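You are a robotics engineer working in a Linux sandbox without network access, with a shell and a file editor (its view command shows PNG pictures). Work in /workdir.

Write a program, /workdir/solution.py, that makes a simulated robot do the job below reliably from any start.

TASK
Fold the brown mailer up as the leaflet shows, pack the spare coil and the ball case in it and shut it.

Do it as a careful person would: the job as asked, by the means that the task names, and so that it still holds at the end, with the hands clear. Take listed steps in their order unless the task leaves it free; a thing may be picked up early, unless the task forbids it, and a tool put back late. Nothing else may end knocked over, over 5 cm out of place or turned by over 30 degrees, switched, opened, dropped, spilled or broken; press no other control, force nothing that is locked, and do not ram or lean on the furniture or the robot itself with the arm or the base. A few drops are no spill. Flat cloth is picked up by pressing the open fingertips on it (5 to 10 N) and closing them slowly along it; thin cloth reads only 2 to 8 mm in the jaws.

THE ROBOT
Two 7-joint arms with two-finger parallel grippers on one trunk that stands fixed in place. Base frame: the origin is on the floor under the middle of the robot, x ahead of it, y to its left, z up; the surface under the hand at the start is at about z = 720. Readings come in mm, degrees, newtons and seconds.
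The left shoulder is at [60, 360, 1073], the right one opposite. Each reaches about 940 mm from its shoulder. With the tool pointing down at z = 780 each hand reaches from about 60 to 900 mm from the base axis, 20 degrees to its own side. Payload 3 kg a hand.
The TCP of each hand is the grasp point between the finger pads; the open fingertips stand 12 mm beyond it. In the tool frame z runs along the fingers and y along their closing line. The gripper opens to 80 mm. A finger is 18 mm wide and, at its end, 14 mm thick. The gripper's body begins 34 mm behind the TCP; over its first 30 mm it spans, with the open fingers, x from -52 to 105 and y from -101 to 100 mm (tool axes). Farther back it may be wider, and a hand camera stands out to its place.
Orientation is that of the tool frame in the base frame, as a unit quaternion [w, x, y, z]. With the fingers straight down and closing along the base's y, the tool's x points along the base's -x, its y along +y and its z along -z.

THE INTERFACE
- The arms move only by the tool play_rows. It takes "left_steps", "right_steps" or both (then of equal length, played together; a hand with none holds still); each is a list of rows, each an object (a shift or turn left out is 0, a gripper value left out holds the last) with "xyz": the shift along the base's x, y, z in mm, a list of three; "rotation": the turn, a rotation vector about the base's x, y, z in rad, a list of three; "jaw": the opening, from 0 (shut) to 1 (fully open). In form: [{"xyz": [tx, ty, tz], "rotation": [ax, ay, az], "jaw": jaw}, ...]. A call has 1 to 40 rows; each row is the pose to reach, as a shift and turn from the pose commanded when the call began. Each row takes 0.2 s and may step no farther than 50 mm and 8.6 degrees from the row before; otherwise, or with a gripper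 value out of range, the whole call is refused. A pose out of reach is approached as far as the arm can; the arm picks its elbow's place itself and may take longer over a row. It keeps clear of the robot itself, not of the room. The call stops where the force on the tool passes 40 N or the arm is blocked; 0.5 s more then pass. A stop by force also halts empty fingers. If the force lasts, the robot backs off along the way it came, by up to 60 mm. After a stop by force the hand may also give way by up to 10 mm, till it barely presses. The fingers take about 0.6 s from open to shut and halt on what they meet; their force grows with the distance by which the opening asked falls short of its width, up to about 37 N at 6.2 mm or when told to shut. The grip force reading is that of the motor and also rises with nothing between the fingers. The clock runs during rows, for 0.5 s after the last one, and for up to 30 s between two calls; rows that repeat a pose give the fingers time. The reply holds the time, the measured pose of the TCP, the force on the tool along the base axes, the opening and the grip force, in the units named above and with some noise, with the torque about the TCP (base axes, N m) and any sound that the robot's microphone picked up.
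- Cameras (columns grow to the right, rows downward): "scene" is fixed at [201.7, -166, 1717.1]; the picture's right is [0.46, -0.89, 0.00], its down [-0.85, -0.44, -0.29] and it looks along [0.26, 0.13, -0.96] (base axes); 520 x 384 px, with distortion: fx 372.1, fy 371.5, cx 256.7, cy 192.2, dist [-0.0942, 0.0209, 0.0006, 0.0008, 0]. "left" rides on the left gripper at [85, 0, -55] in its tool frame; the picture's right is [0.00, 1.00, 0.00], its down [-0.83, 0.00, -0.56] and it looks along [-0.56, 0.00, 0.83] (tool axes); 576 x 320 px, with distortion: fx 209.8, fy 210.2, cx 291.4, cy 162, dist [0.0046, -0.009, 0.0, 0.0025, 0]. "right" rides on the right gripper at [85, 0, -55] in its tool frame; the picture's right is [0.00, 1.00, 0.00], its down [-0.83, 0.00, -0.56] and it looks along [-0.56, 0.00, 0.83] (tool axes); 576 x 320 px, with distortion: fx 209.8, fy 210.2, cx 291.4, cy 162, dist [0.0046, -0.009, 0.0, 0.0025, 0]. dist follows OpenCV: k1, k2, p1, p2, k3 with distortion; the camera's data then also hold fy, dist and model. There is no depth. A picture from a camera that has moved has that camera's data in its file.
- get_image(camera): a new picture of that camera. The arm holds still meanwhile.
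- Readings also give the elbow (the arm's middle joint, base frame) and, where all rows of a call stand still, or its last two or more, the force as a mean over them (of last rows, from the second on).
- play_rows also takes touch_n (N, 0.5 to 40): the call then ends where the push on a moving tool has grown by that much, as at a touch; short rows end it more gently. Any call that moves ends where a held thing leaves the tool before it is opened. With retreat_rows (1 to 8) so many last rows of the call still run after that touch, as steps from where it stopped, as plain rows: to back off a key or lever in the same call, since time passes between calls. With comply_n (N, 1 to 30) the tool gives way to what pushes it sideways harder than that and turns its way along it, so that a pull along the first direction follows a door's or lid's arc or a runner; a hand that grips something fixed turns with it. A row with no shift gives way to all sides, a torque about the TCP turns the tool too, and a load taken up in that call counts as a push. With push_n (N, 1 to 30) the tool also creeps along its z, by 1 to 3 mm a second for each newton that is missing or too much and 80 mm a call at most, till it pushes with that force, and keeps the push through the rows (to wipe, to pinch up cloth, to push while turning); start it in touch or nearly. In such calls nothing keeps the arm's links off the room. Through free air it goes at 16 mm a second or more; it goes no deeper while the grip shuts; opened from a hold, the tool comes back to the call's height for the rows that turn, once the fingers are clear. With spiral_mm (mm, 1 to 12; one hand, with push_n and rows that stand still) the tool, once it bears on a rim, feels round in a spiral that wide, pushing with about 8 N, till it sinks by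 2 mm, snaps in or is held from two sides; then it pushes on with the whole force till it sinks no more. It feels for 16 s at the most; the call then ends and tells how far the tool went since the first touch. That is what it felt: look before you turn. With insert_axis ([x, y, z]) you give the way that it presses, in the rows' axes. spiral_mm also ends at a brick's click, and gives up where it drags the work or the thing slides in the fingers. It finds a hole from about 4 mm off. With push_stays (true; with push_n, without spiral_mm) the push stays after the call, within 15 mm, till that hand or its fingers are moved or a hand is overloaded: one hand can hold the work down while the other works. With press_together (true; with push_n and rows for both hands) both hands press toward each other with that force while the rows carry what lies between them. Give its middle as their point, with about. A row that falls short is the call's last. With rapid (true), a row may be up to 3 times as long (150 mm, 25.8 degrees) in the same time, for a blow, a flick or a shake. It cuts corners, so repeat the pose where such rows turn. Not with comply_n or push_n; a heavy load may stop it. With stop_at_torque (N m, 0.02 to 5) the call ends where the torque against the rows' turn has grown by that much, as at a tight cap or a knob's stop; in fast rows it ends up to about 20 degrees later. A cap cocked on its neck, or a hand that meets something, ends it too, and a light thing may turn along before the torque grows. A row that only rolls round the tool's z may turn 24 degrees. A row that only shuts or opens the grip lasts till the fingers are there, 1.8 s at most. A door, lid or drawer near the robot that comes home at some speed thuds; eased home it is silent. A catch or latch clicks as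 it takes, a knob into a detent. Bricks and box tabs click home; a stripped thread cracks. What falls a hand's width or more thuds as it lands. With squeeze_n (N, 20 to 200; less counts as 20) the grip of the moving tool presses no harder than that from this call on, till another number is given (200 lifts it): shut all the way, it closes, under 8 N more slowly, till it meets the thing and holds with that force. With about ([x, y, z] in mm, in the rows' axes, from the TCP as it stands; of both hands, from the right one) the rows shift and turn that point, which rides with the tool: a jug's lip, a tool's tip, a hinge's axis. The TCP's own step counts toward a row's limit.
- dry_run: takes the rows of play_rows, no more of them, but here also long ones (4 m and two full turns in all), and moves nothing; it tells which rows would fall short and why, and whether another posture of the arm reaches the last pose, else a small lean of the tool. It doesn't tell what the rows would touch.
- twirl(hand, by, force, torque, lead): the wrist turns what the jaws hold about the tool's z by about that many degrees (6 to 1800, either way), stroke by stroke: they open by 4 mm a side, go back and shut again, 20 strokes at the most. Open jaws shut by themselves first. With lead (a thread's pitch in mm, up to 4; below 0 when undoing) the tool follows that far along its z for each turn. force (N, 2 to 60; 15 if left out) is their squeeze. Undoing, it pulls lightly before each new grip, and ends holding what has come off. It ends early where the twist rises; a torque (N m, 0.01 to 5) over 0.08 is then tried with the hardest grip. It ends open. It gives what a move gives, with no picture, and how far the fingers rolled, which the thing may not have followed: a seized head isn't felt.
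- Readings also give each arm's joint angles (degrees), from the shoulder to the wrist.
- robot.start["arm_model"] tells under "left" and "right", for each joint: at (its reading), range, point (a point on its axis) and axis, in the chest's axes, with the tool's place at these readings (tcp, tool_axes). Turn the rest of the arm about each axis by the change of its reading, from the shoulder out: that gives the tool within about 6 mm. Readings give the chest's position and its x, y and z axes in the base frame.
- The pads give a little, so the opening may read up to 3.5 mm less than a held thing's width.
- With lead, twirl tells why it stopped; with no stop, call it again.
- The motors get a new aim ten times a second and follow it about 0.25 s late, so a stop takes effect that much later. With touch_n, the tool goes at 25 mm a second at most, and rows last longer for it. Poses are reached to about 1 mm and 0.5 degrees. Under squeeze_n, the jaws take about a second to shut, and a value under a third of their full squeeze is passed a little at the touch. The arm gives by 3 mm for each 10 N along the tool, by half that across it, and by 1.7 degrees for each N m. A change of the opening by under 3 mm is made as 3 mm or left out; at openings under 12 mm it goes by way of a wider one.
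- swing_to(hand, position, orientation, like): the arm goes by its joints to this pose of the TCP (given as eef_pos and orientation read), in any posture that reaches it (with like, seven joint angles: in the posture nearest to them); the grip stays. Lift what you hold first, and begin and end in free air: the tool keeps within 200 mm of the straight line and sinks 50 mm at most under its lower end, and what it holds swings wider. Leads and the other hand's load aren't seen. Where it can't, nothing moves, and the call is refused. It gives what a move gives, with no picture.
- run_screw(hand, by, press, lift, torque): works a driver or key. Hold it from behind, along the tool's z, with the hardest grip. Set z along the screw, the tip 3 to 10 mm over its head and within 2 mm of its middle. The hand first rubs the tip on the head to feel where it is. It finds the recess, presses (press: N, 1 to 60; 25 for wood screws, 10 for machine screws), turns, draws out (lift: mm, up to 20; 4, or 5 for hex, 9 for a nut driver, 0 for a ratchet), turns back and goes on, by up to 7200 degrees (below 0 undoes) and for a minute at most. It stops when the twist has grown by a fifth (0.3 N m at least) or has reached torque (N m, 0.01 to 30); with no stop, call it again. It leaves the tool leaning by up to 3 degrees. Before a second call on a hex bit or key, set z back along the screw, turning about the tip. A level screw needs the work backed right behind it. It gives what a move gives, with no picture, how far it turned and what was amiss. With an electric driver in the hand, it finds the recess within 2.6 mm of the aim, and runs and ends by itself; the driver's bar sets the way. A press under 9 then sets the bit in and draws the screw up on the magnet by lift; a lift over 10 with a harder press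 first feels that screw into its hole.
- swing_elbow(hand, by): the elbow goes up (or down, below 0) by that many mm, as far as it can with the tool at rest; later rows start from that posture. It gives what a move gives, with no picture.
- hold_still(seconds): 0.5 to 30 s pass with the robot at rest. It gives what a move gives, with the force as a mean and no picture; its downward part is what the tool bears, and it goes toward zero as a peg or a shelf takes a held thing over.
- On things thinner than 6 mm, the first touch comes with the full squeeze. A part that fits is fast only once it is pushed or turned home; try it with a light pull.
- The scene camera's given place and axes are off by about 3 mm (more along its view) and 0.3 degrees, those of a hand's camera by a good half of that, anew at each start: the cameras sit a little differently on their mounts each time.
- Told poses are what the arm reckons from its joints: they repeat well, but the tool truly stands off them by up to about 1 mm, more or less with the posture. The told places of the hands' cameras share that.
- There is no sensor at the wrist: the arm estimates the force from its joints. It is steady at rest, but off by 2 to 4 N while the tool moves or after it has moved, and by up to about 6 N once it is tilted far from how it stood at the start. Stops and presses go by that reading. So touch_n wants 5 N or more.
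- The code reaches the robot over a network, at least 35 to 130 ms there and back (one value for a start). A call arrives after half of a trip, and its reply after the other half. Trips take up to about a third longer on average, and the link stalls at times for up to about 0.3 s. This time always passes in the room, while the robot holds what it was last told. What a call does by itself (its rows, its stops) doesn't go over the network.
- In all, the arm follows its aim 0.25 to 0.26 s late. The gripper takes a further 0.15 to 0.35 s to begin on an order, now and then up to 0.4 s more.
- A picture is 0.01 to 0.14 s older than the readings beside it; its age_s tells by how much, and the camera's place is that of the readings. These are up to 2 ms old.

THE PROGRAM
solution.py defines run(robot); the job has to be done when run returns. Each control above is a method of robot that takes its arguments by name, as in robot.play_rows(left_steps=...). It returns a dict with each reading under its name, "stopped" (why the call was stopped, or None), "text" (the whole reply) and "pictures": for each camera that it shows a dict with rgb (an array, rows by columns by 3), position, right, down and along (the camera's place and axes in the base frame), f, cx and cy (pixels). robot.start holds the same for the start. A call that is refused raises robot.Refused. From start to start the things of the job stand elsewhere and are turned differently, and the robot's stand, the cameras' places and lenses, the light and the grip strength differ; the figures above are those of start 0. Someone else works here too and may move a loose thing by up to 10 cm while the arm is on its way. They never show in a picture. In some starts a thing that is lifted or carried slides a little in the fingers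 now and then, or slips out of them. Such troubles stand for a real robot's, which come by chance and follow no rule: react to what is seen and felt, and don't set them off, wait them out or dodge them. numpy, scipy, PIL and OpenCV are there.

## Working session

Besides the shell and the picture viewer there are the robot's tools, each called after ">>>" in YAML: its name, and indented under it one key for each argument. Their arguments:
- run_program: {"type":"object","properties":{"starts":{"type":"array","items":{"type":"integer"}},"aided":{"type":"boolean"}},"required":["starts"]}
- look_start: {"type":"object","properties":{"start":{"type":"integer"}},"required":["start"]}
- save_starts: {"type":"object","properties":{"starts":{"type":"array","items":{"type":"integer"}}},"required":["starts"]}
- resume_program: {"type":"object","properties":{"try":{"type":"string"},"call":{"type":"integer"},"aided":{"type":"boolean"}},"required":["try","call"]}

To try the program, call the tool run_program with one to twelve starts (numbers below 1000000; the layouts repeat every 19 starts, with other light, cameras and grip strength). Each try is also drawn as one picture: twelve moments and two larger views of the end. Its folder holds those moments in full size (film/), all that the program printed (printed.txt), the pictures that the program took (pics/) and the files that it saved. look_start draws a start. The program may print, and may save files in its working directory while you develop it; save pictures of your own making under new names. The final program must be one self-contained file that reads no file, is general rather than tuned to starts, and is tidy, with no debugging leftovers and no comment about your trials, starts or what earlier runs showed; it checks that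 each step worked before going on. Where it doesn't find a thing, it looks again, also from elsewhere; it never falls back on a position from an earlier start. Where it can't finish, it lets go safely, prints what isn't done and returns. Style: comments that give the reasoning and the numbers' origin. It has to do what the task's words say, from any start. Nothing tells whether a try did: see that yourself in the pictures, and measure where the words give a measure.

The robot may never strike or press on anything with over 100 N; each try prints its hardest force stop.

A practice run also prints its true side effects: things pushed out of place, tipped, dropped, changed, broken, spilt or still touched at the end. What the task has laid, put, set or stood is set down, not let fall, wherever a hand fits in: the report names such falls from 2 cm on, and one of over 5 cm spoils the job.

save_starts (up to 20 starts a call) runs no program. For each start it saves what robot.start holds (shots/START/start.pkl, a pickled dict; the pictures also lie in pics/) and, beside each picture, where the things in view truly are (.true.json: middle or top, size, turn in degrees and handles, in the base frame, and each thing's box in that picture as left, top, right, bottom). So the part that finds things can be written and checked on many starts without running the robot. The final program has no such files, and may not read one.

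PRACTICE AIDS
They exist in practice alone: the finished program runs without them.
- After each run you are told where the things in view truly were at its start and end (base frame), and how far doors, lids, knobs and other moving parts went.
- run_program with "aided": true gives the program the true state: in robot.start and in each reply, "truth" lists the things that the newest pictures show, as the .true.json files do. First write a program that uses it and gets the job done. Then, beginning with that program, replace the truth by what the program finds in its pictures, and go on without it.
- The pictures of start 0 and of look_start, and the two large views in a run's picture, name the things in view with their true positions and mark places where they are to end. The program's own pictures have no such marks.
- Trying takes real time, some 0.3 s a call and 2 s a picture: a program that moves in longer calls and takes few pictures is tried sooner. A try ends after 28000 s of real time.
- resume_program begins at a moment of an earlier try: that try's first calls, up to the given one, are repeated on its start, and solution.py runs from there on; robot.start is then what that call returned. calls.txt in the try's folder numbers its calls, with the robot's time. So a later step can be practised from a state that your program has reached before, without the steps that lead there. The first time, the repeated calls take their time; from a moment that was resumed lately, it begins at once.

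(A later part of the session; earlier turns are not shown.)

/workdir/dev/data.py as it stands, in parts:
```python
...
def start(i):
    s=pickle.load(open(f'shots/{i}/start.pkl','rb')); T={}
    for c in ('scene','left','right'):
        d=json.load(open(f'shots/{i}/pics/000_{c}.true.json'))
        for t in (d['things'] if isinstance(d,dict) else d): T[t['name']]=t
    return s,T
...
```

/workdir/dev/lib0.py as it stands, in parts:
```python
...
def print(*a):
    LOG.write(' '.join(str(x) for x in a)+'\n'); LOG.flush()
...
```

```bash
cd /workdir; cat dev/src/20_vision.py
```

```text
def list_panels():
    """name: (parent, a point of its crease, direction from the crease outward, outline), all in the flat blank."""
    def band(x, near, far):
        return [(-x, near), (x, near), (x, far), (-x, far)]

    lid, tuck = HALF_BASE_Y + WALL, HALF_BASE_Y + WALL + LID
    top, inner = HALF_BASE_X + WALL, HALF_BASE_X + WALL + WALL_TOP
    panels = {
        "base": (None, (0, 0), (0, 1), band(HALF_BASE_X, -HALF_BASE_Y, HALF_BASE_Y)),
        "front wall": ("base", (0, -HALF_BASE_Y), (0, -1), band(EAR_HINGE, -HALF_BASE_Y, -lid)),
        "back wall": ("base", (0, HALF_BASE_Y), (0, 1), band(EAR_HINGE, HALF_BASE_Y, lid)),
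        "lid": ("back wall", (0, lid), (0, 1), band(WING_HINGE, lid, tuck)),
        "tuck flap": ("lid", (0, tuck), (0, 1), [(s * x, tuck + y) for s in (-1, 1) for x, y in TUCK_OUTLINE]),
    }
    for hand, side in SIDE.items():
        for name, parent, x, y, outline in (
                ("front ear", "front wall", EAR_HINGE, -HALF_BASE_Y, vec(1, -1) * EAR_OUTLINE),
                ("back ear", "back wall", EAR_HINGE, HALF_BASE_Y, EAR_OUTLINE),
                ("wing", "lid", WING_HINGE, lid, WING_OUTLINE),
                ("outer wall", "base", HALF_BASE_X, 0, np.fliplr(band(HALF_BASE_Y, 0, WALL))),
                ("wall top", hand + " outer wall", top, 0, np.fliplr(band(HALF_BASE_Y, 0, WALL_TOP))),
                ("inner wall", hand + " wall top", inner, 0, np.fliplr(band(HALF_INNER_WALL, 0, INNER_WALL)))):
            panels[hand + " " + name] = (parent, (side * x, y), (side, 0), vec(side, 1) * (vec(x, y) + outline))
    return panels


PANELS = list_panels()
CREASES = list(PANELS)[1:]


def prism(outline, low, high):
    return np.array([(x, y, z) for z in (low, high) for x, y in outline])


def set_on_table(solids, state):
    frame = Frame((state["x"], state["y"]), state["yaw"])
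    return [np.column_stack([frame.point(solid[:, :2]), TABLE + solid[:, 2]]) for solid in solids]


def mailer_shape(state):
    """The corners of every panel, for a state that gives x, y, yaw and the angle of each crease."""
    motions, solids = {None: np.eye(4)}, []
    for name, (parent, (x, y), (dx, dy), outline) in PANELS.items():
        fold, pivot = np.eye(4), vec(x, y, CARD / 2)
        fold[:3, :3] = cv2.Rodrigues(np.radians(state.get(name, 0)) * vec(dy, -dx, 0))[0]
        fold[:3, 3] = pivot - fold[:3, :3] @ pivot
        motion = motions[name] = motions[parent] @ fold
        solids.append(prism(outline, 0, CARD) @ motion[:3, :3].T + motion[:3, 3])
    return set_on_table(solids, state)


def coil_shape(state):
    return set_on_table([prism([25 * heading(a) for a in range(0, 360, 20)], 0, ITEM_HEIGHT)], state)


def case_shape(state):
    return set_on_table([prism([(-28, -20), (28, -20), (28, 20), (-28, 20)], 0, ITEM_HEIGHT)], state)


class View:
    """One picture, with maps that say how much each pixel looks like the table, card, coil or case."""

    def __init__(self, picture, table_edge=None):
        self.camera = picture
        rgb = cv2.GaussianBlur(picture["rgb"].astype(np.float32), (0, 0), 0.7) + 1
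        hue = np.log(rgb[..., [0, 2]] / rgb[..., [1]])
        # Colours are taken as log ratios to green, less those of the green table in the same picture,
        # which cancels shadows and the camera's cast.
        green = (hue[..., 0] < -0.12) & (hue[..., 1] < -0.03) & (rgb[..., 1] > 40)
        if green.sum() < 500:
            green = np.ones_like(green)
        red, blue = np.moveaxis(hue - np.median(hue[green], 0), -1, 0)
        light = rgb[..., 1] / np.median(rgb[..., 1][green])
        # On that scale card is (0.36, -0.135), grey is (0.21, 0.13) and the case's orange has a red above 0.7.
        self.maps = {
            "table": np.clip(2 - np.hypot(red, blue) / 0.07, 0, 1),
            "card": np.clip(5.26 * red - 0.8 * blue - 1, -1, 1) * (red < 0.7),
            "dark": np.clip((0.8 - light) / 0.15, 0, 1) * np.clip(np.hypot(red, blue) / 0.07 - 1, 0, 1),
            "orange": np.clip((red - 0.5) / 0.2, 0, 1),
            "thing": np.clip(np.hypot(red, blue) / 0.13 - 1, -1, 1),
        }
        if table_edge:
            # The floor is as brown as the card, so whatever shows beyond the table's front edge counts for nothing.
            floor = np.stack(np.meshgrid(table_edge - vec(0, 60, 400), np.arange(-1000, 1001, 50), TABLE), -1).reshape(-1, 3)
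            self.maps["card"][self.mask([floor[self.depth(floor) > 50]])] = 0

    def depth(self, points):
        return (points - self.camera["position"]) @ self.camera["along"]

    def pixels(self, points):
        camera = self.camera
        depth = np.maximum(self.depth(points), 1)
        x, y = ((points - camera["position"]) @ camera[axis] / depth for axis in ("right", "down"))
        k1, k2, p1, p2, k3 = camera["dist"]
        r2 = np.minimum(x * x + y * y, 3)  # the lens model does not hold farther out
        gain = 1 + r2 * (k1 + r2 * (k2 + r2 * k3))
        bent = np.clip(x, -2, 2), np.clip(y, -2, 2)
        u = x * gain + 2 * p1 * bent[0] * bent[1] + p2 * (r2 + 2 * bent[0] ** 2)
        v = y * gain + 2 * p2 * bent[0] * bent[1] + p1 * (r2 + 2 * bent[1] ** 2)
        return np.clip(np.stack([camera["f"] * u + camera["cx"], camera["fy"] * v + camera["cy"]], -1), -9000, 9000)

    def sample(self, name, pixels):
        return cv2.remap(self.maps[name], pixels.astype(np.float32), None, cv2.INTER_LINEAR)

    def mask(self, solids):
        mask = np.zeros(self.maps["card"].shape, np.uint8)
        for solid in solids:
            if len(solid):
                cv2.fillConvexPoly(mask, cv2.convexHull(np.int32(self.pixels(solid) * 16)), 1, shift=4)
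        return mask > 0

    def rim(self, solids):
        """Points 4 pixels apart round the solids' joint outline, as blends of their corners, with outward normals."""
        corners = self.pixels(np.vstack(solids))
        ends = np.cumsum([0] + [len(solid) for solid in solids])
        hulls = [a + cv2.convexHull(np.float32(corners[a:b]), returnPoints=False)[:, 0] for a, b in zip(ends, ends[1:])]
        first, second = np.concatenate(hulls), np.concatenate([np.roll(hull, -1) for hull in hulls])
        sides = corners[second] - corners[first]
        lengths = np.linalg.norm(sides, axis=1) + 1e-9
        normals = turned(sides / lengths[:, None], -90)
        counts = np.int32(np.minimum(lengths / 4, 60).round())
        side = np.repeat(np.arange(len(sides)), counts)
        part = (np.arange(len(side)) - (np.cumsum(counts) - counts)[side] + 0.5) / counts[side]
        blend = np.eye(len(corners))[first[side]] * (1 - part[:, None]) + np.eye(len(corners))[second[side]] * part[:, None]
        # A point is on the joint outline if the pixels just outside it lie in none of the hulls.
        free, starts = np.ones(len(side), bool), np.cumsum([0] + [len(hull) for hull in hulls])[:-1]
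        for gap in (0.5, 3):
            outside = (blend @ corners + gap * normals[side]) @ normals.T - (corners[first] * normals).sum(1)
            free &= (np.maximum.reduceat(outside, starts, 1) > 0).all(1)
        return blend[free], normals[side][free]

    def edge_offsets(self, name, spots, normals, reach):
        """How many pixels out along each normal the thing gives way to the table; nan where that is not seen."""
        offsets = np.arange(-reach - 3, reach + 3.1, 0.5)
        line = self.sample(name, spots[:, None] + offsets[:, None] * normals[:, None])
        window = np.lib.stride_tricks.sliding_window_view(line, 13, 1)
        crossing = (window[..., 6] > 0) & (window[..., 7] <= 0)
        crossing &= (window[..., :4].mean(-1) > 0.6) & (window[..., -3:].mean(-1) < -0.6)
        exact = offsets[6:-6] + 0.5 * window[..., 6] / np.maximum(window[..., 6] - window[..., 7], 1e-6)
        nearest = np.where(crossing, np.abs(exact), np.inf).argmin(1)
        return np.where(crossing.any(1), exact[np.arange(len(spots)), nearest], np.nan)


def search(views, name, shape, state, choices):
    """Try the choices of one value after another, and keep those whose outline covers most of the thing."""
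    def cover(trial):
        solids = shape(trial)
        return sum(view.maps[name][view.mask(solids)].sum() for view in views)

    for key, values in choices:
        state = max(({**state, key: value} for value in values(state[key])), key=cover)
    return state


def refine(views, name, shape, state, spread):
    """Least-squares fit of the outline to the edges in the pictures. spread: how far each value may be expected to be off.

    Returns the new state and the part of the outline that was found where the state puts it.
    """
    keys, start = list(spread), state
    # Each camera may be off by about a pixel either way, which its own two extra unknowns take up.
    pull = np.diag(1 / vec(*spread.values(), *[1] * 2 * len(views)) ** 2)
    for reach in (12, 8, 5, 4, 4):
        solids = shape(state)
        nudged = [np.vstack(shape({**state, key: state[key] + 1})) for key in keys]
        slopes, errors = [], []
        for i, view in enumerate(views):
            blend, normals = view.rim(solids)
            spots = blend @ view.pixels(np.vstack(solids))
            moves = [((blend @ view.pixels(corners) - spots) * normals).sum(1) for corners in nudged]
            slopes.append(np.column_stack(moves + [normals * (i == k) for k in range(len(views))]))
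            errors.append(view.edge_offsets(name, spots, normals, reach) if len(spots) else [])
        slopes, errors = np.vstack(slopes), np.concatenate(errors)
        found = np.isfinite(errors)
        slopes, errors = slopes[found], errors[found]
        back = vec(*(start[key] - state[key] for key in keys), *[0] * 2 * len(views))
        change = np.zeros(len(pull))
        for _ in range(4):
            weighted = slopes.T / (1 + ((errors - slopes @ change) / (reach / 4)) ** 2)
            change = np.linalg.solve(weighted @ slopes + pull, weighted @ errors + pull @ back)
        state = {**state, **{key: state[key] + step for key, step in zip(keys, change)}}
    return state, (np.abs(errors - slopes @ change) < 1.5).sum() / max(len(found), 1)
```

```bash
cd /workdir; cat dev/src/50_job.py
```

```text
class Job:
    def __init__(self, robot):
        self.arms = Arms(robot)
        self.box = Frame()

    def go(self, hand, *poses, **options):
        self.arms.move({hand: list(poses)}, self.box, **options)

    def note(self, *a):
        pass

    def retire(self, *hands):
        """Up and back to the hand's own side, where it is out of the other hand's way."""
        paths = {}
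        for hand in hands or SHOULDER:
            now, side = self.arms.at(hand, self.box), SIDE[hand]
            paths[hand] = [now.but(z=max(now.z, 130)), Pose((side * 240, -15), 190, -90 + side * 45)]
        self.arms.move(paths, self.box)

    def hold_down(self, hand, xy, away, lean, opening=50, height=110):
        """Press the card to the table with both fingertips, about 23 N, leaning away from the other hand."""
        pose = Pose(xy, CARD + HALF_FINGER * np.sin(np.radians(lean)), away, lean * heading(away), jaw=opening).on_tip()
        self.arms.travel({hand: pose.but(z=pose.z + 8)}, self.box, height)
        self.go(hand, pose.but(z=pose.z - 9.5), step=2)

    def flap_finger(self, hinge, out, floor):
        def finger(reach, z, lean=0):
            """Where the hand is when the inner corner of its fingertip is at this place."""
            reach, z = vec(reach, z + floor - TIP) + HALF_FINGER * heading(-lean)
            return Pose(hinge + reach * heading(out), z, out, lean * heading(out)).on_tip()
        return finger

    def pick_edge(self, hand, hinge, out, length, rise=45, load=6.0, deeper=0.0):
        """Lift the free edge of a flap that lies flat, by the friction of a shut finger, and get below it."""
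        holder = OTHER[hand]
        hold = self.arms.at(holder, self.box)
        finger = self.flap_finger(hinge, out, TIP)
        self.arms.travel({hand: finger(length + 8, 5).but(jaw=0)}, self.box)
        self.go(hand, finger(length + 8, -1.5), step=0.8)
        floor = self.arms.measured(hand).z
        finger = self.flap_finger(hinge, out, floor)
        self.go(hand, finger(length + 8, 2), finger(length + 5, 0.7), step=3)
        reach, lag = length + 2, 0
        while lag < load:
            reach -= np.clip(load + 1 - lag, 1.5, 4)
            if reach < length - 20:
                raise Trouble("the flap's edge is not where it was seen")
            counter = hold.but(xy=hold.xy + 3 * heading(out), z=hold.z - deeper) if lag > 1.3 else hold
            self.arms.move({hand: [finger(reach, 0.7)], holder: [counter]}, self.box, step=1)
            lag = self.arms.lag(hand, self.box)[:2] @ heading(out)
        finger = self.flap_finger(hinge + (reach + lag - length) * heading(out), out, floor)
        self.note("loaded %.1f" % (reach + lag - length))
        self.go(hand, *(finger(*((length - 7) * heading(a) + (0, 2))) for a in np.linspace(0, rise, 12)))
        self.arms.wait(5)
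        self.note("lift")
        lifted = np.linalg.norm(self.arms.lag(hand)) > 2.5
        self.go(hand, finger(*((length - 5) * heading(rise * 0.7))), finger(*((length - 2) * heading(rise / 2))), step=4)
        self.arms.move({hand: [finger(*((length + 7) * heading(rise / 2)))], holder: [hold]}, self.box, step=3)
        if not lifted:
            raise Trouble("the flap slipped off the finger")
        return finger

    def push_over(self, hand, finger, length, angle, seconds, lean):
        def behind(degrees):
            tilt = min(lean, 4 + degrees / 3)
            if degrees + tilt < 85:
                return finger(*((length - 4) * heading(degrees) - 8 * heading(90 - tilt)), tilt)
            radius = np.interp(degrees, (90, angle), (length - 11, length - 18))
            return finger(*(radius * heading(degrees) + CARD / 2 * heading(degrees - 90) + (0, CARD / 2)), tilt)

        self.go(hand, finger(length + 7, 5, 10), finger(length - 5, 5, 10), step=4)
        self.go(hand, *map(behind, np.linspace(24, angle, 14)), step=7)
        self.arms.wait(seconds)
        self.note("over")
        self.go(hand, behind(100), behind(80), finger(length / 2 + 5, length - 8, lean), step=8)

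    def loosen_side(self, side):
        hand, out = SIDE_HAND[side], 90 - side * 90
        self.hold_down(OTHER[hand], (-side * 35, 0), out + 180, 12)
        self.pick_edge(hand, vec(side * (HALF_BASE_X + WALL + WALL_TOP / 2), 0), out, INNER_WALL + WALL_TOP / 2 + 2, 55)
        self.retire()

    def front_wall(self):
        self.hold_down("left", (20, 92), 90, 12)
        finger = self.pick_edge("right", vec(26, -HALF_BASE_Y), -90, WALL, load=4.3, deeper=3.5)
        self.go("right", finger(WALL + 12, 15, 10))
        self.hold_down("left", (10, 30), 105, 28, height=35)
        self.push_over("right", finger, WALL, 157, 11, 22)
        self.note("front wall")
        self.retire()

    def back_ear(self, side):
        hand = SIDE_HAND[side]
        self.hold_down(OTHER[hand], (-side * 42, 78), 90 + side * 90, 22 if side < 0 else 15)
        finger = self.pick_edge(hand, vec(side * EAR_HINGE, 78), 90 - side * 90, EAR)
        self.push_over(hand, finger, EAR, 146, 10, 33)
        self.note("back ear")
        self.retire()

    def front_ear(self, side):
        hand = SIDE_HAND[side]

        def pinch(degrees):
            along = 90 - side * (90 - degrees)
            return Pose(vec(side * EAR_HINGE, -HALF_BASE_Y) + 36 * heading(along), 40, along + 180)

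        self.hold_down(OTHER[hand], (-side * 140, 25), 90 + side * 90, 15)
        self.arms.travel({hand: pinch(15).but(xy=pinch(0).xy - (0, 5), jaw=60)}, self.box)
        self.go(hand, pinch(15))
        self.arms.grip(hand, 0, squeeze_n=20)
        self.go(hand, *(pinch(a) for a in np.linspace(15, 140, 18)))
        self.arms.wait(9)
        self.note("over")
        self.go(hand, *(pinch(a) for a in np.linspace(140, 84, 8)))
        self.arms.grip(hand, 25)
        self.go(hand, pinch(84).but(z=110))
        self.note("front ear")
        self.retire()

    def on_back_wall(self, x, along, off, degrees):
        """A point that rides on the back wall and the lid: so far from the wall's crease and off its inner face."""
        y, z = vec(HALF_BASE_Y, CARD / 2) + turned((along, off), degrees)
        return (x, y), z

    def lid_grip(self, hand, degrees, along=194, back=0, x=48, lean=38):
        side = SIDE[hand]
        xy, z = self.on_back_wall(side * x, along, 0, degrees)
        rotation = Rotation.from_euler("x", degrees - back - 90, degrees=True) * Pose(xy, z, 90 - side * 90, (side * lean, 0)).rotation()
        return Pose.of(xy, z, rotation)

    def back_wall(self):
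        def crank(degrees, off=30):
            return Pose(*self.on_back_wall(-EAR_HINGE - 2, 36, off, degrees), 90, (0, 33 - degrees))

        self.arms.travel({"left": crank(0, 70).but(jaw=40)}, self.box)
        self.go("left", crank(0), step=15)
        self.arms.grip("left", 0, squeeze_n=200)
        self.go("left", *map(crank, np.linspace(0, 60, 21)))
        grip = self.lid_grip("right", 56, 192)
        back = -50 * grip.rotation().apply([0, 0, 1])
        self.arms.travel({"right": grip.but(xy=grip.xy + back[:2], z=grip.z + back[2], jaw=80)}, self.box, height=200)
        self.go("right", grip, step=15)
        self.arms.grip("right", 0, squeeze_n=200)
        self.note("lid pinched")
        self.go("left", *map(crank, np.linspace(60, 52, 5)))
        self.arms.grip("left", 30)
        self.go("left", crank(52).but(xy=(-95, 20), z=95), Pose((-200, -15), 130, -135))
        self.go("right", grip.but(z=grip.z - 8), step=2)
        self.note("let go")

    def stand_back_wall(self):
        self.hold_down("left", (-135, 0), 180, 25)
        self.note("held")
        for a in (66, 76, 86):
            self.go("right", *(self.lid_grip("right", b, 194, 2) for b in np.linspace(a - 6, a, 8)), step=4)
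        self.go("right", self.lid_grip("right", 94, 193, 4), step=2)
        self.go("right", self.lid_grip("right", 94, 188, 4), step=1)
        self.retire("left")
        self.note("alone")

    def straddle(self, side, out, z, lean, opening):
        """The outer pad's tip is out from the side wall's crease and z above the table."""
        q, z = vec(out, z) + opening / 2 * heading(180 - lean)
        return Pose((side * (HALF_BASE_X + q), -15), z, -90, (side * lean, 0), jaw=opening).on_tip()

    def raise_side(self, side):
        hand, root = SIDE_HAND[side], WALL + WALL_TOP / 2

        def scoop(degrees, below, opening):
            reach, z = (INNER_WALL + 2) * heading(degrees)
            return self.straddle(side, root + reach + (degrees > 60) * below / np.tan(np.radians(degrees)) * -1, z - below, (90 - degrees) / 6, opening)

        def pinch(outer, inner):
            reach, z = WALL * heading(outer) + WALL_TOP * heading((outer + inner) / 2) + 40 * heading(inner)
            return Pose((side * (HALF_BASE_X + reach), -15), z, -90, (side * (90 - inner), 0))

        self.arms.travel({hand: self.straddle(side, root + INNER_WALL + 14, 8, 12, 70)}, self.box)
        self.go(hand, *(scoop(*a) for a in ((20, 12, 70), (35, 12, 60), (50, 13, 50), (65, 17, 40), (80, 24, 28), (90, 29, 16))), step=6)
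        self.arms.move({hand: [pinch(0, 90).but(jaw=0)]}, self.box, squeeze_n=200)
        self.arms.wait(0.5)
        self.go(hand, *(pinch(a, 90 + a / 4) for a in np.linspace(5, 88, 17)), step=6)
        self.arms.wait(6)
        self.note("raised")
        self.go(hand, *(pinch(a, 90 + a / 4) for a in np.linspace(80, 45, 5)), step=10)
        self.arms.grip(hand, 50)
        now = self.arms.at(hand, self.box)
        self.go(hand, now.but(z=now.z + 45), self.straddle(side, 115, 115, 33, 45))
        self.note("side")

    def roll_side(self, side):
        hand = SIDE_HAND[side]
        path = ((115, 60, 33, 45), (50, 46, 33, 45), (1.4, 46, 33, 45), (1.4, 44, 16, 42), (1.4, 42, 0, 36), (1.4, 32, 0, 30), (1.4, 26, 0, 24))
        self.go(hand, *(self.straddle(side, *a) for a in path), step=6, turn=4, yielding=True)
        astride = self.straddle(side, 1.4, 26, 0, 9.4)
        self.go(hand, astride.but(jaw=8), step=2, yielding=True)
        self.arms.wait(0.5)
        self.note("narrow")
        astride, clicks = astride.but(jaw=None), self.arms.clicks
        for _ in range(12):
            self.go(hand, astride.but(z=self.arms.measured(hand).z - 11), step=0.8, yielding=True)
            self.arms.wait(3)
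            self.note("press")
            if self.arms.clicks >= clicks + 2:
                break
        self.arms.wait(5)
        self.go(hand, astride.but(z=self.arms.measured(hand).z), step=3, yielding=True)
        self.arms.grip(hand, 30)
        self.go(hand, astride.but(z=90), Pose((side * 200, -15), 110, -90))
        self.retire(hand)
        self.note("rolled")

    def take_lid(self, hand, x=48, along=192, lean=38):
        grip = self.lid_grip(hand, 90, along, x=x, lean=lean)
        back = -45 * grip.rotation().apply([0, 0, 1])
        self.arms.travel({hand: grip.but(xy=grip.xy + back[:2], z=grip.z + back[2], jaw=70)}, self.box, height=230)
        self.go(hand, grip, step=15)
        self.arms.grip(hand, 0, squeeze_n=200)
        self.go(hand, grip.but(z=grip.z - 5), step=1)
        self.note("lid taken")

    def drop_lid(self, hand):
        now = self.arms.measured(hand, self.box)
        self.go(hand, now, step=2)
        self.arms.grip(hand, 50)
        back = -50 * now.rotation().apply([0, 0, 1])
        self.go(hand, now.but(xy=now.xy + back[:2], z=now.z + back[2]), step=15)
        self.retire(hand)
        self.note("lid free")
```

```bash
cd /workdir; cat dev/src/60_shut.py; cat dev/hook.py; cat build.py; cat dev/data.py; cat last.sh lastb.sh
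```

```text
    def pack(self, hand, xy, camera, x, width):
        side = SIDE[hand]
        grasp = Pose(xy, 6, camera, 6 * heading(camera), jaw=min(width + 30, 80)).on_tip()
        self.arms.travel({hand: grasp.but(z=60)})
        self.arms.move({hand: [grasp]}, step=10)
        held = self.arms.grip(hand, 0, squeeze_n=25)
        self.note("held %.1f" % held)
        place = Pose((x, -2), 22.5, -90, (0, -6)).on_tip()
        now = self.arms.at(hand, self.box)
        self.go(hand, now.but(z=45), place.but(xy=(side * 250, -15), z=45), place.but(xy=(side * 180, -15), z=95), place.but(z=95), step=25)
        self.go(hand, place, step=8)
        self.note("low")
        self.arms.grip(hand, held + 7)
        self.go(hand, place.but(z=100))
        self.retire(hand)
        self.note("packed")

    def wing(self, side, angle=157, z=128):
        hand = SIDE_HAND[side]

        def behind(degrees, gap=0.0, s=44):
            x, y = turned((s, CARD / 2 + gap + 10), -degrees)
            front = np.interp(degrees, (20, 140), (0, 28))
            out = np.interp(degrees, (20, 140), (50, 40))
            return Pose((side * (77 + x), HALF_BASE_Y + y), z, -90, (side * out, -front), jaw=0).on_tip()

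        start = behind(0, 12)
        self.go(hand, start.but(xy=(side * 260, -15), z=140), start.but(xy=start.xy + (side * 70, 0)), start)
        self.go(hand, *map(behind, np.linspace(0, 30, 6)), step=3)
        self.note("broken")
        self.go(hand, *map(behind, np.linspace(30, angle, 18)), step=6)
        self.arms.wait(10)
        self.note("over")
        self.go(hand, *map(behind, np.linspace(angle, 70, 6)), step=15)
        self.go(hand, behind(70).but(xy=(side * 200, -15), z=140))
        self.retire(hand)
        self.note("wing")

    @staticmethod
    def on_flap(lid, flap, along, off=0.0):
        """(y, z) of a point that rides on the tuck flap: so far from its crease and off its outer face."""
        return vec(HALF_BASE_Y, CARD / 2 + WALL) + LID * heading(90 + lid) + turned((along, -off), 90 + lid + flap)

    def bend_flap(self, hand, angle=85, x=0, along=35, lean=-15):
        def pinch(flap, press=4):
            y, z = self.on_flap(0, flap, along)
            rotation = Rotation.from_euler("x", flap, degrees=True) * self.lid_grip(hand, 90, lean=lean).rotation()
            return Pose.of((SIDE[hand] * x, y), z - press, rotation)

        self.take_lid(hand, x, 163 + along, lean)
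        self.go(hand, *map(pinch, np.linspace(0, angle, 19)), step=4)
        self.arms.wait(9)
        self.note("flap over")
        self.go(hand, *(pinch(a, 0) for a in np.linspace(angle - 5, 0.6 * angle, 7)))
        self.arms.grip(hand, 40)
        now = self.arms.at(hand, self.box)
        back = -50 * now.rotation().apply([0, 0, 1])
        self.go(hand, now.but(xy=now.xy + back[:2], z=now.z + back[2]), step=15)
        self.go(hand, Pose((SIDE[hand] * 170, -40), 220, -90 + SIDE[hand] * 45))
        self.retire(hand)
        self.note("flap")

    def astride_lid(self, hand, front, rear, sag=2.0):
        """The pose that puts the inner edges of the two fingertips at these points (y, z)."""
        y, z = (front + rear) / 2
        lean = np.degrees(np.arctan2(*(rear - front)[::-1]))
        return Pose((0, y), z - sag, 90 - SIDE[hand] * 90, (0, -lean), jaw=min(np.linalg.norm(rear - front), 80)).on_tip()

    def shut(self, hand):
        def on_lid(lid, along):
            return vec(HALF_BASE_Y, CARD / 2 + WALL) + turned((along, -CARD / 2), 90 + lid)

        def folding(flap, opening=66):
            front = self.on_flap(0, flap, 34, CARD / 2)
            return self.astride_lid(hand, front, front + opening * heading(-36))

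        def closing(lid, flap=111):
            return self.astride_lid(hand, self.on_flap(lid, flap, 34, CARD / 2), on_lid(lid, 62))

        def pressing(lid, lean, sag=2):
            rear = on_lid(lid, 62)
            return self.astride_lid(hand, rear - closing(0).jaw * heading(lean), rear, sag)

        self.arms.travel({hand: folding(30)}, self.box, height=240)
        self.go(hand, *map(folding, np.linspace(40, 105, 14)), step=4)
        self.note("folded")
        self.go(hand, *(folding(105, opening) for opening in (62, 58, 54, 50)), closing(4, 108), closing(8))
        self.note("gripped")
        self.go(hand, *map(closing, np.linspace(11, 40, 11)), step=5)
        self.note("40")
        self.go(hand, *map(closing, np.linspace(43, 64, 9)), step=5)
        self.note("entry")
        self.go(hand, pressing(68, 17), pressing(73, 11), pressing(80, 5), step=3, yielding=True)
        self.note("in")
        for a in ((90, 0, 3), (90, 0, 8)):
            self.go(hand, pressing(*a), step=2, yielding=True)
            self.note("press %s" % (a,))
        self.arms.wait(10)
        self.note("dwell")
        self.go(hand, pressing(90, 0, 0), pressing(90, 0, -4), step=2, yielding=True)
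        self.note("up")
        self.go(hand, pressing(90, 0, -20), step=2, yielding=True)
        self.note("up")
        self.retire(hand)
        self.arms.wait(20)
        self.note("end")

import pickle, os
LOG = open('log.txt', 'w')
np.set_printoptions(precision=1, suppress=True, linewidth=200)
def log(*a):
    LOG.write(' '.join(str(x) for x in a) + '\n'); LOG.flush()
class Proxy:
    def __init__(s, robot, n):
        s.r, s.n, s.start, s.Refused, s.T, s.rec = robot, n, robot.start, robot.Refused, {}, []
        s.seen(robot.start)
    def seen(s, r):
        t = r.get('truth'); s.new = {}
        if t:
            for x in (t['things'] if isinstance(t, dict) else t): s.new[x['name'].replace('brown mailer ', '')] = x
        s.T.update(s.new)
    def __getattr__(s, k):
        def f(**kw):
            r = getattr(s.r, k)(**kw); s.n += 1; s.seen(r); s.last = r
            if k == 'play_rows':
                s.rec.append((s.n, kw, {h: r[h + '_joint angles'] for h in SHOULDER}, {h: (r[h + '_eef_pos'], r[h + '_orientation']) for h in SHOULDER}))
                extra = [l for l in r['text'].split('\n') if not l.startswith(('left_', 'right_', 'chest', 'clock', 'left joints', 'right joints', 'truth', 'stops so far'))]
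                if extra: log('   !', s.n, [e.split(' (the readings')[0][:200] for e in extra])
            return r
        return f
def ini(k): return ''.join(w[0] for w in k.split())
def note(self, tag='', cams=None):
    p = self.arms.robot; T = {}
    for c in CAMS if cams is None else cams:
        r = p.get_image(camera=c); T.update(p.new)
    m = T.get('brown mailer'); r = self.arms.reading
    s = '%d t=%.0f %s:' % (p.n, r['clock'], tag)
    if m: s += ' box(%.0f %.0f %.0f)%s' % (*self.box.local(m['centre'][:2]), wrap(m['yaw'] - self.box.yaw), ' z%.0f tilt%s' % (m['centre'][2] - 721, m['tilt']) if m['tilt'] or m['centre'][2] > 722.5 else '')
    s += ' ' + ' '.join('%s=%.0f' % (ini(k), v['now']) for k, v in sorted(T.items()) if 'now' in v and abs(v['now']) > 1.5) + ' || '
    for h in SHOULDER:
        a, b = self.arms.measured(h, self.box), self.arms.at(h, self.box); F = np.array(r[h + '_wrist_force']); q = r[h + '_joint angles']
        s += '%s(%.0f %.0f %.0f) e(%.0f %.0f %.0f) F(%.0f %.0f %.0f) w%.0f | ' % (h[0], *a.xy, a.z, *(a.position() - b.position()), *turned(F[:2], -self.box.yaw), F[2], r[h + '_gripper_width'])
    log(s.replace('-0 ','0 ').replace('-0)','0)'))
Job.note = note
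def true_frame(job, cams=('scene',)):
    p = job.arms.robot
    for c in cams: p.get_image(camera=c)
    m = p.T['brown mailer']; job.box = Frame(m['centre'][:2], m['yaw'])
def run(robot):
    p = Proxy(robot, CALL); job = Job(p)
    if STATE:
        st = pickle.loads(STATE)
        job.arms.aim = {h: Pose(**v) for h, v in st.pop('aim').items()}; job.box = Frame(**st.pop('box')); job.arms.jaw = st.pop('jaw'); vars(job).update(st)
    try:
        for stage in STAGES:
            exec(stage, globals(), {'job': job, 'p': p})
            st = {k: v for k, v in vars(job).items() if k != 'arms'}
            st['box'] = vars(job.box); st['jaw'] = job.arms.jaw; st['aim'] = {h: vars(v) for h, v in job.arms.aim.items()}
            pickle.dump(st, open('state_%d.pkl' % p.n, 'wb')); log('== call', p.n, 'after', stage)
    except Trouble as e:
        log('TROUBLE', e); job.note('trouble', ('scene', 'left', 'right'))
    finally:
        pickle.dump(p.rec, open('rec.pkl', 'wb'))
def brief(job, h, tag=''):
    a, b = job.arms.measured(h, job.box), job.arms.at(h, job.box); r = job.arms.reading; F = np.array(r[h + '_wrist_force'])
    log(job.arms.robot.n, tag, 'cmd', np.r_[b.xy, b.z], 'is', np.r_[a.xy, a.z], 'F', np.r_[turned(F[:2], -job.box.yaw), F[2]], 'w', r[h + '_gripper_width'], 'T', np.array(r[h + '_torque']).round(2).tolist())
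"""build.py [--from RUN CALL] [--cams a,b] stage... : development build;  build.py final : the real one"""
import sys,glob
src=''.join(open(f).read() for f in sorted(glob.glob('dev/src/*.py')))
a=sys.argv[1:]
if a==['final']:
    open('solution.py','w').write(src); sys.exit()
call,state,cams=0,None,('scene',)
while a[0].startswith('--'):
    if a[0]=='--from':
        call=int(a[2]); state=open(glob.glob('runs/%s*/state_%d.pkl'%(a[1],call))[0],'rb').read(); a=a[3:]
    else: cams=tuple(a[1].split(',')); a=a[2:]
open('solution.py','w').write(src+'\nCALL=%d\nSTATE=%r\nCAMS=%r\nSTAGES=%r\n'%(call,state,cams,a)+open('dev/hook.py').read()+open('dev/x.py').read())
import json,pickle,glob,sys,numpy as np,cv2
def start(i):
    s=pickle.load(open(f'shots/{i}/start.pkl','rb')); T={}
    for c in ('scene','left','right'):
        d=json.load(open(f'shots/{i}/pics/000_{c}.true.json'))
        for t in (d['things'] if isinstance(d,dict) else d): T[t['name']]=t
    return s,T
def src():
    G={}; exec(''.join(open(f).read() for f in sorted(glob.glob('dev/src/*.py'))),G); return G
cd /workdir; d=$(ls -d runs/* | tail -1); echo $d; cat $d/log.txt 2>/dev/null || cat $(find $d -name log.txt)
./last.sh | sed -E 's/ (liw|riw|low|row|lwt|rwt|lfe|rfe|lbe|rbe)=[0-9]+//g'
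```

```bash
cd /workdir; cat dev/x.py; cat dev/t1.py; cat dev/fake.py; cat dev/top.py; cat mont.py; ls runs | tail -5; ls runs/058_start7 runs/058_start7/pics | head -50
```

```text
def fw(job,xy,away,lean,x=26,pl=20):
    job.hold_down("left", xy, away, lean)
    job.raise_flap("right", vec(x, -HALF_BASE_Y), -90, WALL, 157, 11, pl)
    job.retire()
import sys,time; sys.path.insert(0,'dev'); from data import *
globals().update(src()); np.set_printoptions(precision=1,suppress=True,linewidth=200)
acc=np.zeros((1000,1200)); n=acc*0; E=[]
for i in range(19):
    s,T=start(i); m=T['brown mailer']; st={'x':m['centre'][0],'y':m['centre'][1],'yaw':m['yaw']}; o='%2d '%i
    for cs in (['scene'],['left'],['right'],['left','right']):
        V=[View(s['pictures'][c]) for c in cs]; t=time.time()
        r,q=refine(V,'card',mailer_shape,{**st,'x':st['x']+5,'yaw':st['yaw']+2},{'x':20,'y':20,'yaw':10})
        e=[r[k]-st[k] for k in st]; o+='%s %s %.2f | '%(''.join(c[0] for c in cs),np.array(e),q)
        if len(cs)==1 and cs[0]!='scene' and q>.3:
            E.append(e); X,Y=np.meshgrid(np.arange(-300,300,.5),np.arange(330,-170,-.5)); P=Frame((r['x'],r['y']),r['yaw']).point(np.stack([X,Y],-1))
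            a=V[0].sample('card',V[0].pixels(np.dstack([P,X*0+721.4]))); acc+=a*(abs(a)>0); n+=abs(a)>0
    print(o,'%.2fs'%(time.time()-t))
print(np.mean(E,0),np.std(E,0))
im=cv2.cvtColor(np.uint8(127+127*acc/np.maximum(n,1)),cv2.COLOR_GRAY2BGR); im=cv2.resize(im,None,fx=2,fy=2)
for so in mailer_shape({'x':0,'y':0,'yaw':0}):
    cv2.polylines(im,[cv2.convexHull(np.int32(np.c_[(so[:,0]+300)*4+.5,(330-so[:,1])*4+.5]*16))],True,(0,0,255),1,shift=4)
cv2.imwrite('m1.png',im[200:1850,1100:2150])
"""offline stand-in: kinematics only. usage: python3 dev/fake.py X Y YAW stage..."""
import pickle,sys,glob,numpy as np
sys.path.insert(0,'dev'); from kin import Arm; import model
from scipy.spatial.transform import Rotation as Rot
st=pickle.load(open('shots/7/start.pkl','rb')); ARM={h:Arm(st,h) for h in('left','right')}
RAD={'fore':51,'hub':51,'plate':48,'l6':51,'l7':51,'palm':36,'cam':30,'fing':14}
def segs(h,q):
    t,R,P,A=ARM[h].fk(q); z=R[:,2]
    M=np.array([A[4],-A[5]]).T; s=np.linalg.lstsq(M,P[5]-P[4],rcond=None)[0]; W=P[4]+A[4]*s[0]
    top=t+z*((W-t)@z); f=A[4]*np.sign(A[4]@(W-P[3])); a=A[5]*(1 if h=='right' else -1)
    return {'fore':(W-384*f,W-200*f),'hub':(W,W+85*a),'plate':(W+75*a,W-200*f+20*a),'l6':(W,top),'l7':(top-z*30,t-z*125),'palm':(t-z*65-R[:,1]*70,t-z*65+R[:,1]*70),'cam':(t-z*65-R[:,0]*25,t-z*65+R[:,0]*82),'fing':(t,t-z*40)},P[3]
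U=np.linspace(0,1,14)[:,None]
def cloud(h,q):
    S,E=segs(h,q); return np.vstack([a+(b-a)*U for a,b in S.values()]),np.repeat([RAD[k] for k in S],14),[k for k in S for _ in range(14)],E
class Fake:
    C=None
    class Refused(Exception): pass
    def __init__(s):
        s.q={h:np.array(st[h+'_joint angles']) for h in ARM}; s.cmd={h:ARM[h].fk(s.q[h])[:2] for h in ARM}; s.n=0; s.t=0; s.w={h:80 for h in ARM}; s.start=s.reply(); s.reset()
    def reset(s): s.worst=(999,); s.lim=(999,); s.elb=0; s.far=0; s.err=0; s.low={}
    def reply(s):
        r={'stopped':None,'text':'','clock':s.t}
        for h in ARM:
            p,R=s.cmd[h]; r[h+'_eef_pos']=[p[0],p[1],max(p[2],732.3)]; r[h+'_orientation']=np.roll(Rot.from_matrix(R).as_quat(),1); r[h+'_gripper_width']=max(s.w[h],2.8); r[h+'_wrist_force']=[0,0,15]; r[h+'_joint angles']=s.q[h]
        return r
    def hold_still(s,seconds): s.t+=seconds; return s.reply()
    def play_rows(s,**k):
        s.n+=1; base=dict(s.cmd); hs=[h for h in ARM if h+'_steps' in k]; N=len(k[hs[0]+'_steps']); s.t+=N*.2+.6
        for i in range(N):
            for h in hs:
                r=k[h+'_steps'][i]; p=base[h][0]+r['xyz']; R=Rot.from_rotvec(r['rotation']).as_matrix()@base[h][1]
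                s.cmd[h]=(p,R); s.q[h]=ARM[h].follow(s.q[h],p,R); s.w[h]=r.get('jaw',s.w[h]/80)*80
                s.err=max(s.err,np.linalg.norm(ARM[h].fk(s.q[h])[0]-p))
                m=np.minimum(s.q[h]-ARM[h].lim[:,0],ARM[h].lim[:,1]-s.q[h]); s.lim=min(s.lim,(round(m.min()),h[0],'q%d'%(m.argmin()+1),s.n))
                if s.C:
                    Y=Rot.from_euler('z',-s.job.box.yaw,degrees=True).as_matrix()
                    for k_,v in model.gaps(Y@(p-[*s.job.box.xy,720]),Y@R,s.w[h],s.C).items():
                        k_=h[0]+':'+k_[0]+'/'+k_[1]; s.low[k_]=min(s.low.get(k_,(999,)),(round(v),s.n,i+1))
            (a,ra,na,_),(b,rb,nb,E)=cloud('left',s.q['left']),cloud('right',s.q['right'])
            D=np.linalg.norm(a[:,None]-b[None],axis=2)-ra[:,None]-rb[None]; u,v=np.unravel_index(D.argmin(),D.shape)
            s.worst=min(s.worst,(round(D.min()),na[u],nb[v],s.n,i+1)); s.elb=min(s.elb,round(E[1]))
            for c,r_,n_ in((a,ra,na),(b,rb,nb)):
                s.far=max(s.far,round((c[:,0]+r_)[c[:,2]-r_<990].max(initial=0)))
        return s.reply()
def load():
    G={}; exec(''.join(open(f).read() for f in sorted(glob.glob('dev/src/*.py'))).replace('while lag < load:','while reach > length - 6:').replace('if not lifted:','if False:')+open('dev/x.py').read()+'\nlog=brief=true_frame=lambda *a:0',G); return G
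def check(x,y,yaw,stages,G=None):
    G=G or load(); f=Fake(); job=G['Job'](f); f.job=job; G['DRY']=True; job.box=G['Frame']((x,y),yaw); job.retire(); out=[]
    for s in stages:
        if s[0]=='@':
            a={k:float(v) for k,v in (x.split('=') for x in s[1:].split() if '=' in x)}; skip=[x[1:] for x in s[1:].split() if x[0]=='-']
            f.C={n:P for n,P in model.cloud(a).items() if P[:,2].max()>4 and n not in skip}; continue
        f.reset(); t=f.t; exec(s,G,{'job':job}); out.append('%-28s gap%s lim%s elbowY%d far%+d err%.0f t%.0f'%(s[:28],f.worst,f.lim,f.elb,f.far-x,f.err,f.t-t)+''.join('\n     %s %s'%(k,v) for k,v in sorted(f.low.items(),key=lambda t:t[1])[:7] if v[0]<5))
    return out
if __name__=='__main__':
    G=load()
    for x in sys.argv[1].split(','):
        print('base x',x); print('\n'.join(check(float(x),float(sys.argv[2]),float(sys.argv[3]),sys.argv[4:],G)))
import pickle, numpy as np, cv2, sys
def project(c,P):
    d=P-c['position']; z=d@c['along']; x=(d@c['right'])/z; y=(d@c['down'])/z
    k1,k2,p1,p2,k3=c['dist']; r2=x*x+y*y; g=1+k1*r2+k2*r2*r2+k3*r2**3
    u=c['f']*(x*g+2*p1*x*y+p2*(r2+2*x*x))+c['cx']; v=c['fy']*(y*g+p1*(r2+2*y*y)+2*p2*x*y)+c['cy']
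    bad=(z<=0)|(r2>3.2)
    return np.where(bad,-9,u),np.where(bad,-9,v)
if __name__=='__main__':
    xs=np.arange(1250,50,-4.); ys=np.arange(900,-800,-4.)
    X,Y=np.meshgrid(xs,ys,indexing='ij'); P=np.stack([X,Y,X*0+720],-1)
    ims=[]
    for i in range(19):
        d=pickle.load(open(f'shots/{i}/start.pkl','rb')); c=d['scene'] if 'scene' in d else d['pictures']['scene']
        u,v=project(c,P); im=cv2.remap(c['rgb'],u.astype('f4'),v.astype('f4'),cv2.INTER_LINEAR)
        for x in range(200,1250,200): cv2.line(im,(0,int((1250-x)/4)),(len(ys),int((1250-x)/4)),(255,255,0),1); cv2.putText(im,str(x),(0,int((1250-x)/4)),0,.4,(255,0,0))
        for y in range(-600,900,300): cv2.line(im,(int((900-y)/4),0),(int((900-y)/4),len(xs)),(255,255,0),1); cv2.putText(im,str(y),(int((900-y)/4),10),0,.4,(255,0,0))
        cv2.putText(im,str(i),(5,30),0,.8,(0,255,255),2); ims.append(im)
        print(i,c['position'],d['left_eef_pos'],d['right_eef_pos'],d['right_elbow'],d['chest position'])
    ims.append(ims[0]*0)
    cv2.imwrite('a.png',np.vstack([np.hstack(ims[r*4:r*4+4]) for r in range(5)])[...,::-1])
import sys,glob
from PIL import Image, ImageDraw
def mont(fs,out,cols=3,scale=1,rot=True):
    w,h=int(576*scale),int(384*scale) if any('scene' in f for f in fs) else int(320*scale)
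    W=Image.new('RGB',(w*cols,h*((len(fs)+cols-1)//cols)))
    for i,f in enumerate(fs):
        im=Image.open(f).convert('RGB')
        if rot and 'scene' not in f and 'film' not in f: im=im.rotate(180)
        if scale!=1: im=im.resize((int(im.width*scale),int(im.height*scale)),Image.BICUBIC)
        ImageDraw.Draw(im).text((3,3),f.split('/')[-1],fill=(255,255,0))
        W.paste(im,(w*(i%cols),h*(i//cols)))
    W.save(out)
if __name__=='__main__':
    d=sorted(glob.glob('runs/*'))[-1] if sys.argv[1]=='last' else glob.glob('runs/%s*'%sys.argv[1])[0]
    fs=[f for f in sorted(glob.glob(d+'/pics/*.png')) if '/000_' not in f]
    a,b=(int(sys.argv[2]),int(sys.argv[3])) if len(sys.argv)>3 else (0,len(fs))
    cols=int(sys.argv[4]) if len(sys.argv)>4 else 3
    sc=float(sys.argv[5]) if len(sys.argv)>5 else 1
    print(d,len(fs)); mont(fs[a:b],sys.argv[6] if len(sys.argv)>6 else 'm1.png',cols,sc)
054_start7
055_start7
056_start7
057_start7
058_start7
runs/058_start7:
calls.txt
film
film.png
log.txt
pics
printed.txt
rec.pkl
solution.py
state_358.pkl

runs/058_start7/pics:
377_left.json
377_left.png
380_scene.json
380_scene.png
381_right.json
381_right.png
383_scene.json
383_scene.png
384_right.json
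384_right.png
386_scene.json
386_scene.png
387_right.json
387_right.png
389_scene.json
389_scene.png
390_right.json
390_right.png
394_scene.json
394_scene.png
395_right.json
395_right.png
397_scene.json
397_scene.png
398_right.json
398_right.png
400_scene.json
400_scene.png
401_right.json
401_right.png
403_scene.json
403_scene.png
404_right.json
404_right.png
406_scene.json
406_scene.png
407_right.json
407_right.png
```

View /workdir/start0/pics/000_scene.png

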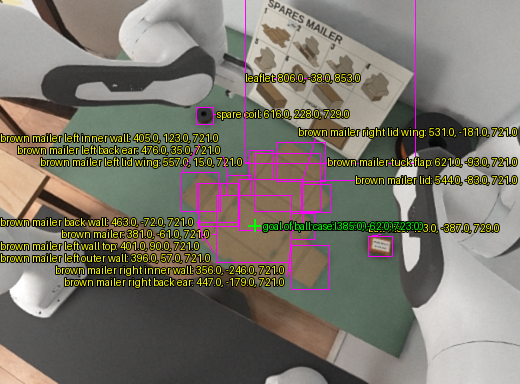

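```bash
cd /workdir; python3 dev/top.py > /dev/null; python3 - <<'E'
import sys; sys.path.insert(0,'dev'); from data import *
np.set_printoptions(precision=0,suppress=True,linewidth=200)
for i in range(19):
    s,T=start(i)
    o='%2d '%i
    for n in T:
        if n.startswith('brown mailer ') : continue
        t=T[n]; o+='%s %s y%.0f | '%(n[:8],np.array(t.get('centre',t.get('top'))),t.get('yaw',0))
    print(o)
s,T=start(0); print(T['leaflet'], T['spare coil'], T['ball case'], T['brown mailer'])
E
```

```text
 0 brown ma [381. -61. 721.] y-98 | spare co [616. 228. 729.] y70 | ball cas [ 493. -387.  729.] y-76 | leaflet [806. -38. 853.] y-97 | 
 1 brown ma [446.  64. 721.] y-103 | spare co [523. 398. 729.] y75 | ball cas [ 646. -158.  729.] y46 | leaflet [861.   2. 853.] y-95 | 
 2 brown ma [567. -53. 721.] y11 | spare co [656. 315. 729.] y-148 | ball cas [ 467. -215.  729.] y171 | 
 3 brown ma [471. -26. 721.] y53 | spare co [541. 336. 729.] y53 | ball cas [ 444. -322.  729.] y-93 | leaflet [808.  69. 853.] y-94 | filament [ 820. -415.  752.] y-90 | 
 4 brown ma [593.  95. 721.] y88 | spare co [722. 269. 729.] y142 | ball cas [ 458. -235.  729.] y-19 | 
 5 brown ma [447. -53. 721.] y-8 | spare co [482. 386. 729.] y-85 | ball cas [ 458. -287.  729.] y129 | leaflet [820.  39. 853.] y-89 | filament [ 820. -415.  752.] y-90 | 
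 6 brown ma [710. 143. 721.] y104 | spare co [676. 418. 729.] y-150 | ball cas [ 708. -247.  729.] y-167 | 
 7 brown ma [521.  25. 721.] y-95 | spare co [614. 223. 729.] y-171 | ball cas [ 662. -241.  729.] y-132 | 
 8 brown ma [508.  38. 721.] y-168 | spare co [549. 324. 729.] y80 | ball cas [ 539. -274.  729.] y-93 | 
 9 brown ma [504.  99. 721.] y-169 | spare co [509. 328. 729.] y-87 | ball cas [ 554. -368.  729.] y-57 | 
10 brown ma [530.  34. 721.] y170 | spare co [583. 333. 729.] y-48 | ball cas [ 619. -319.  729.] y13 | 
11 brown ma [504. -37. 721.] y26 | spare co [603. 268. 729.] y33 | ball cas [ 537. -367.  729.] y96 | 
12 brown ma [412.  16. 721.] y-78 | spare co [576. 246. 729.] y111 | ball cas [ 616. -269.  729.] y99 | 
13 brown ma [593.  75. 721.] y-132 | spare co [721. 412. 729.] y-151 | ball cas [ 704. -171.  729.] y99 | 
14 brown ma [573.   5. 721.] y-142 | spare co [497. 309. 729.] y108 | ball cas [ 630. -276.  729.] y145 | 
15 brown ma [491.  86. 721.] y-125 | spare co [633. 281. 729.] y-51 | ball cas [ 600. -195.  729.] y-172 | 
16 brown ma [635. -32. 721.] y71 | spare co [893. 382. 729.] y63 | ball cas [ 795. -177.  729.] y-162 | 
17 brown ma [377. 141. 721.] y-85 | spare co [579. 300. 729.] y-76 | ball cas [ 642. -284.  729.] y172 | 
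18 brown ma [485.  96. 721.] y116 | spare co [576. 362. 729.] y-66 | ball cas [ 702. -296.  729.] y25 | 
{'name': 'leaflet', 'centre': [806.0, -38.0, 853.0], 'size': [420.0, 193.0, 265.0], 'yaw': -97.0, 'tilt': 0, 'foot_top_z': [720.0, 985.0], 'box': [343, 158, 602, 339]} {'name': 'spare coil', 'centre': [616.0, 228.0, 729.0], 'size': [50.0, 50.0, 18.0], 'yaw': 70.0, 'tilt': 0, 'foot_top_z': [720.0, 738.0], 'box': [592, 121, 602, 141]} {'name': 'ball case', 'centre': [493.0, -387.0, 729.0], 'size': [56.0, 40.0, 18.0], 'yaw': -76.0, 'tilt': 0, 'foot_top_z': [720.0, 738.0], 'box': [274, 34, 316, 73]} {'name': 'brown mailer', 'centre': [381.0, -61.0, 721.0], 'size': [176.0, 105.0, 3.0], 'yaw': -98.0, 'tilt': 0, 'foot_top_z': [720.0, 723.0], 'box': [462, -14, 588, 24]}
```

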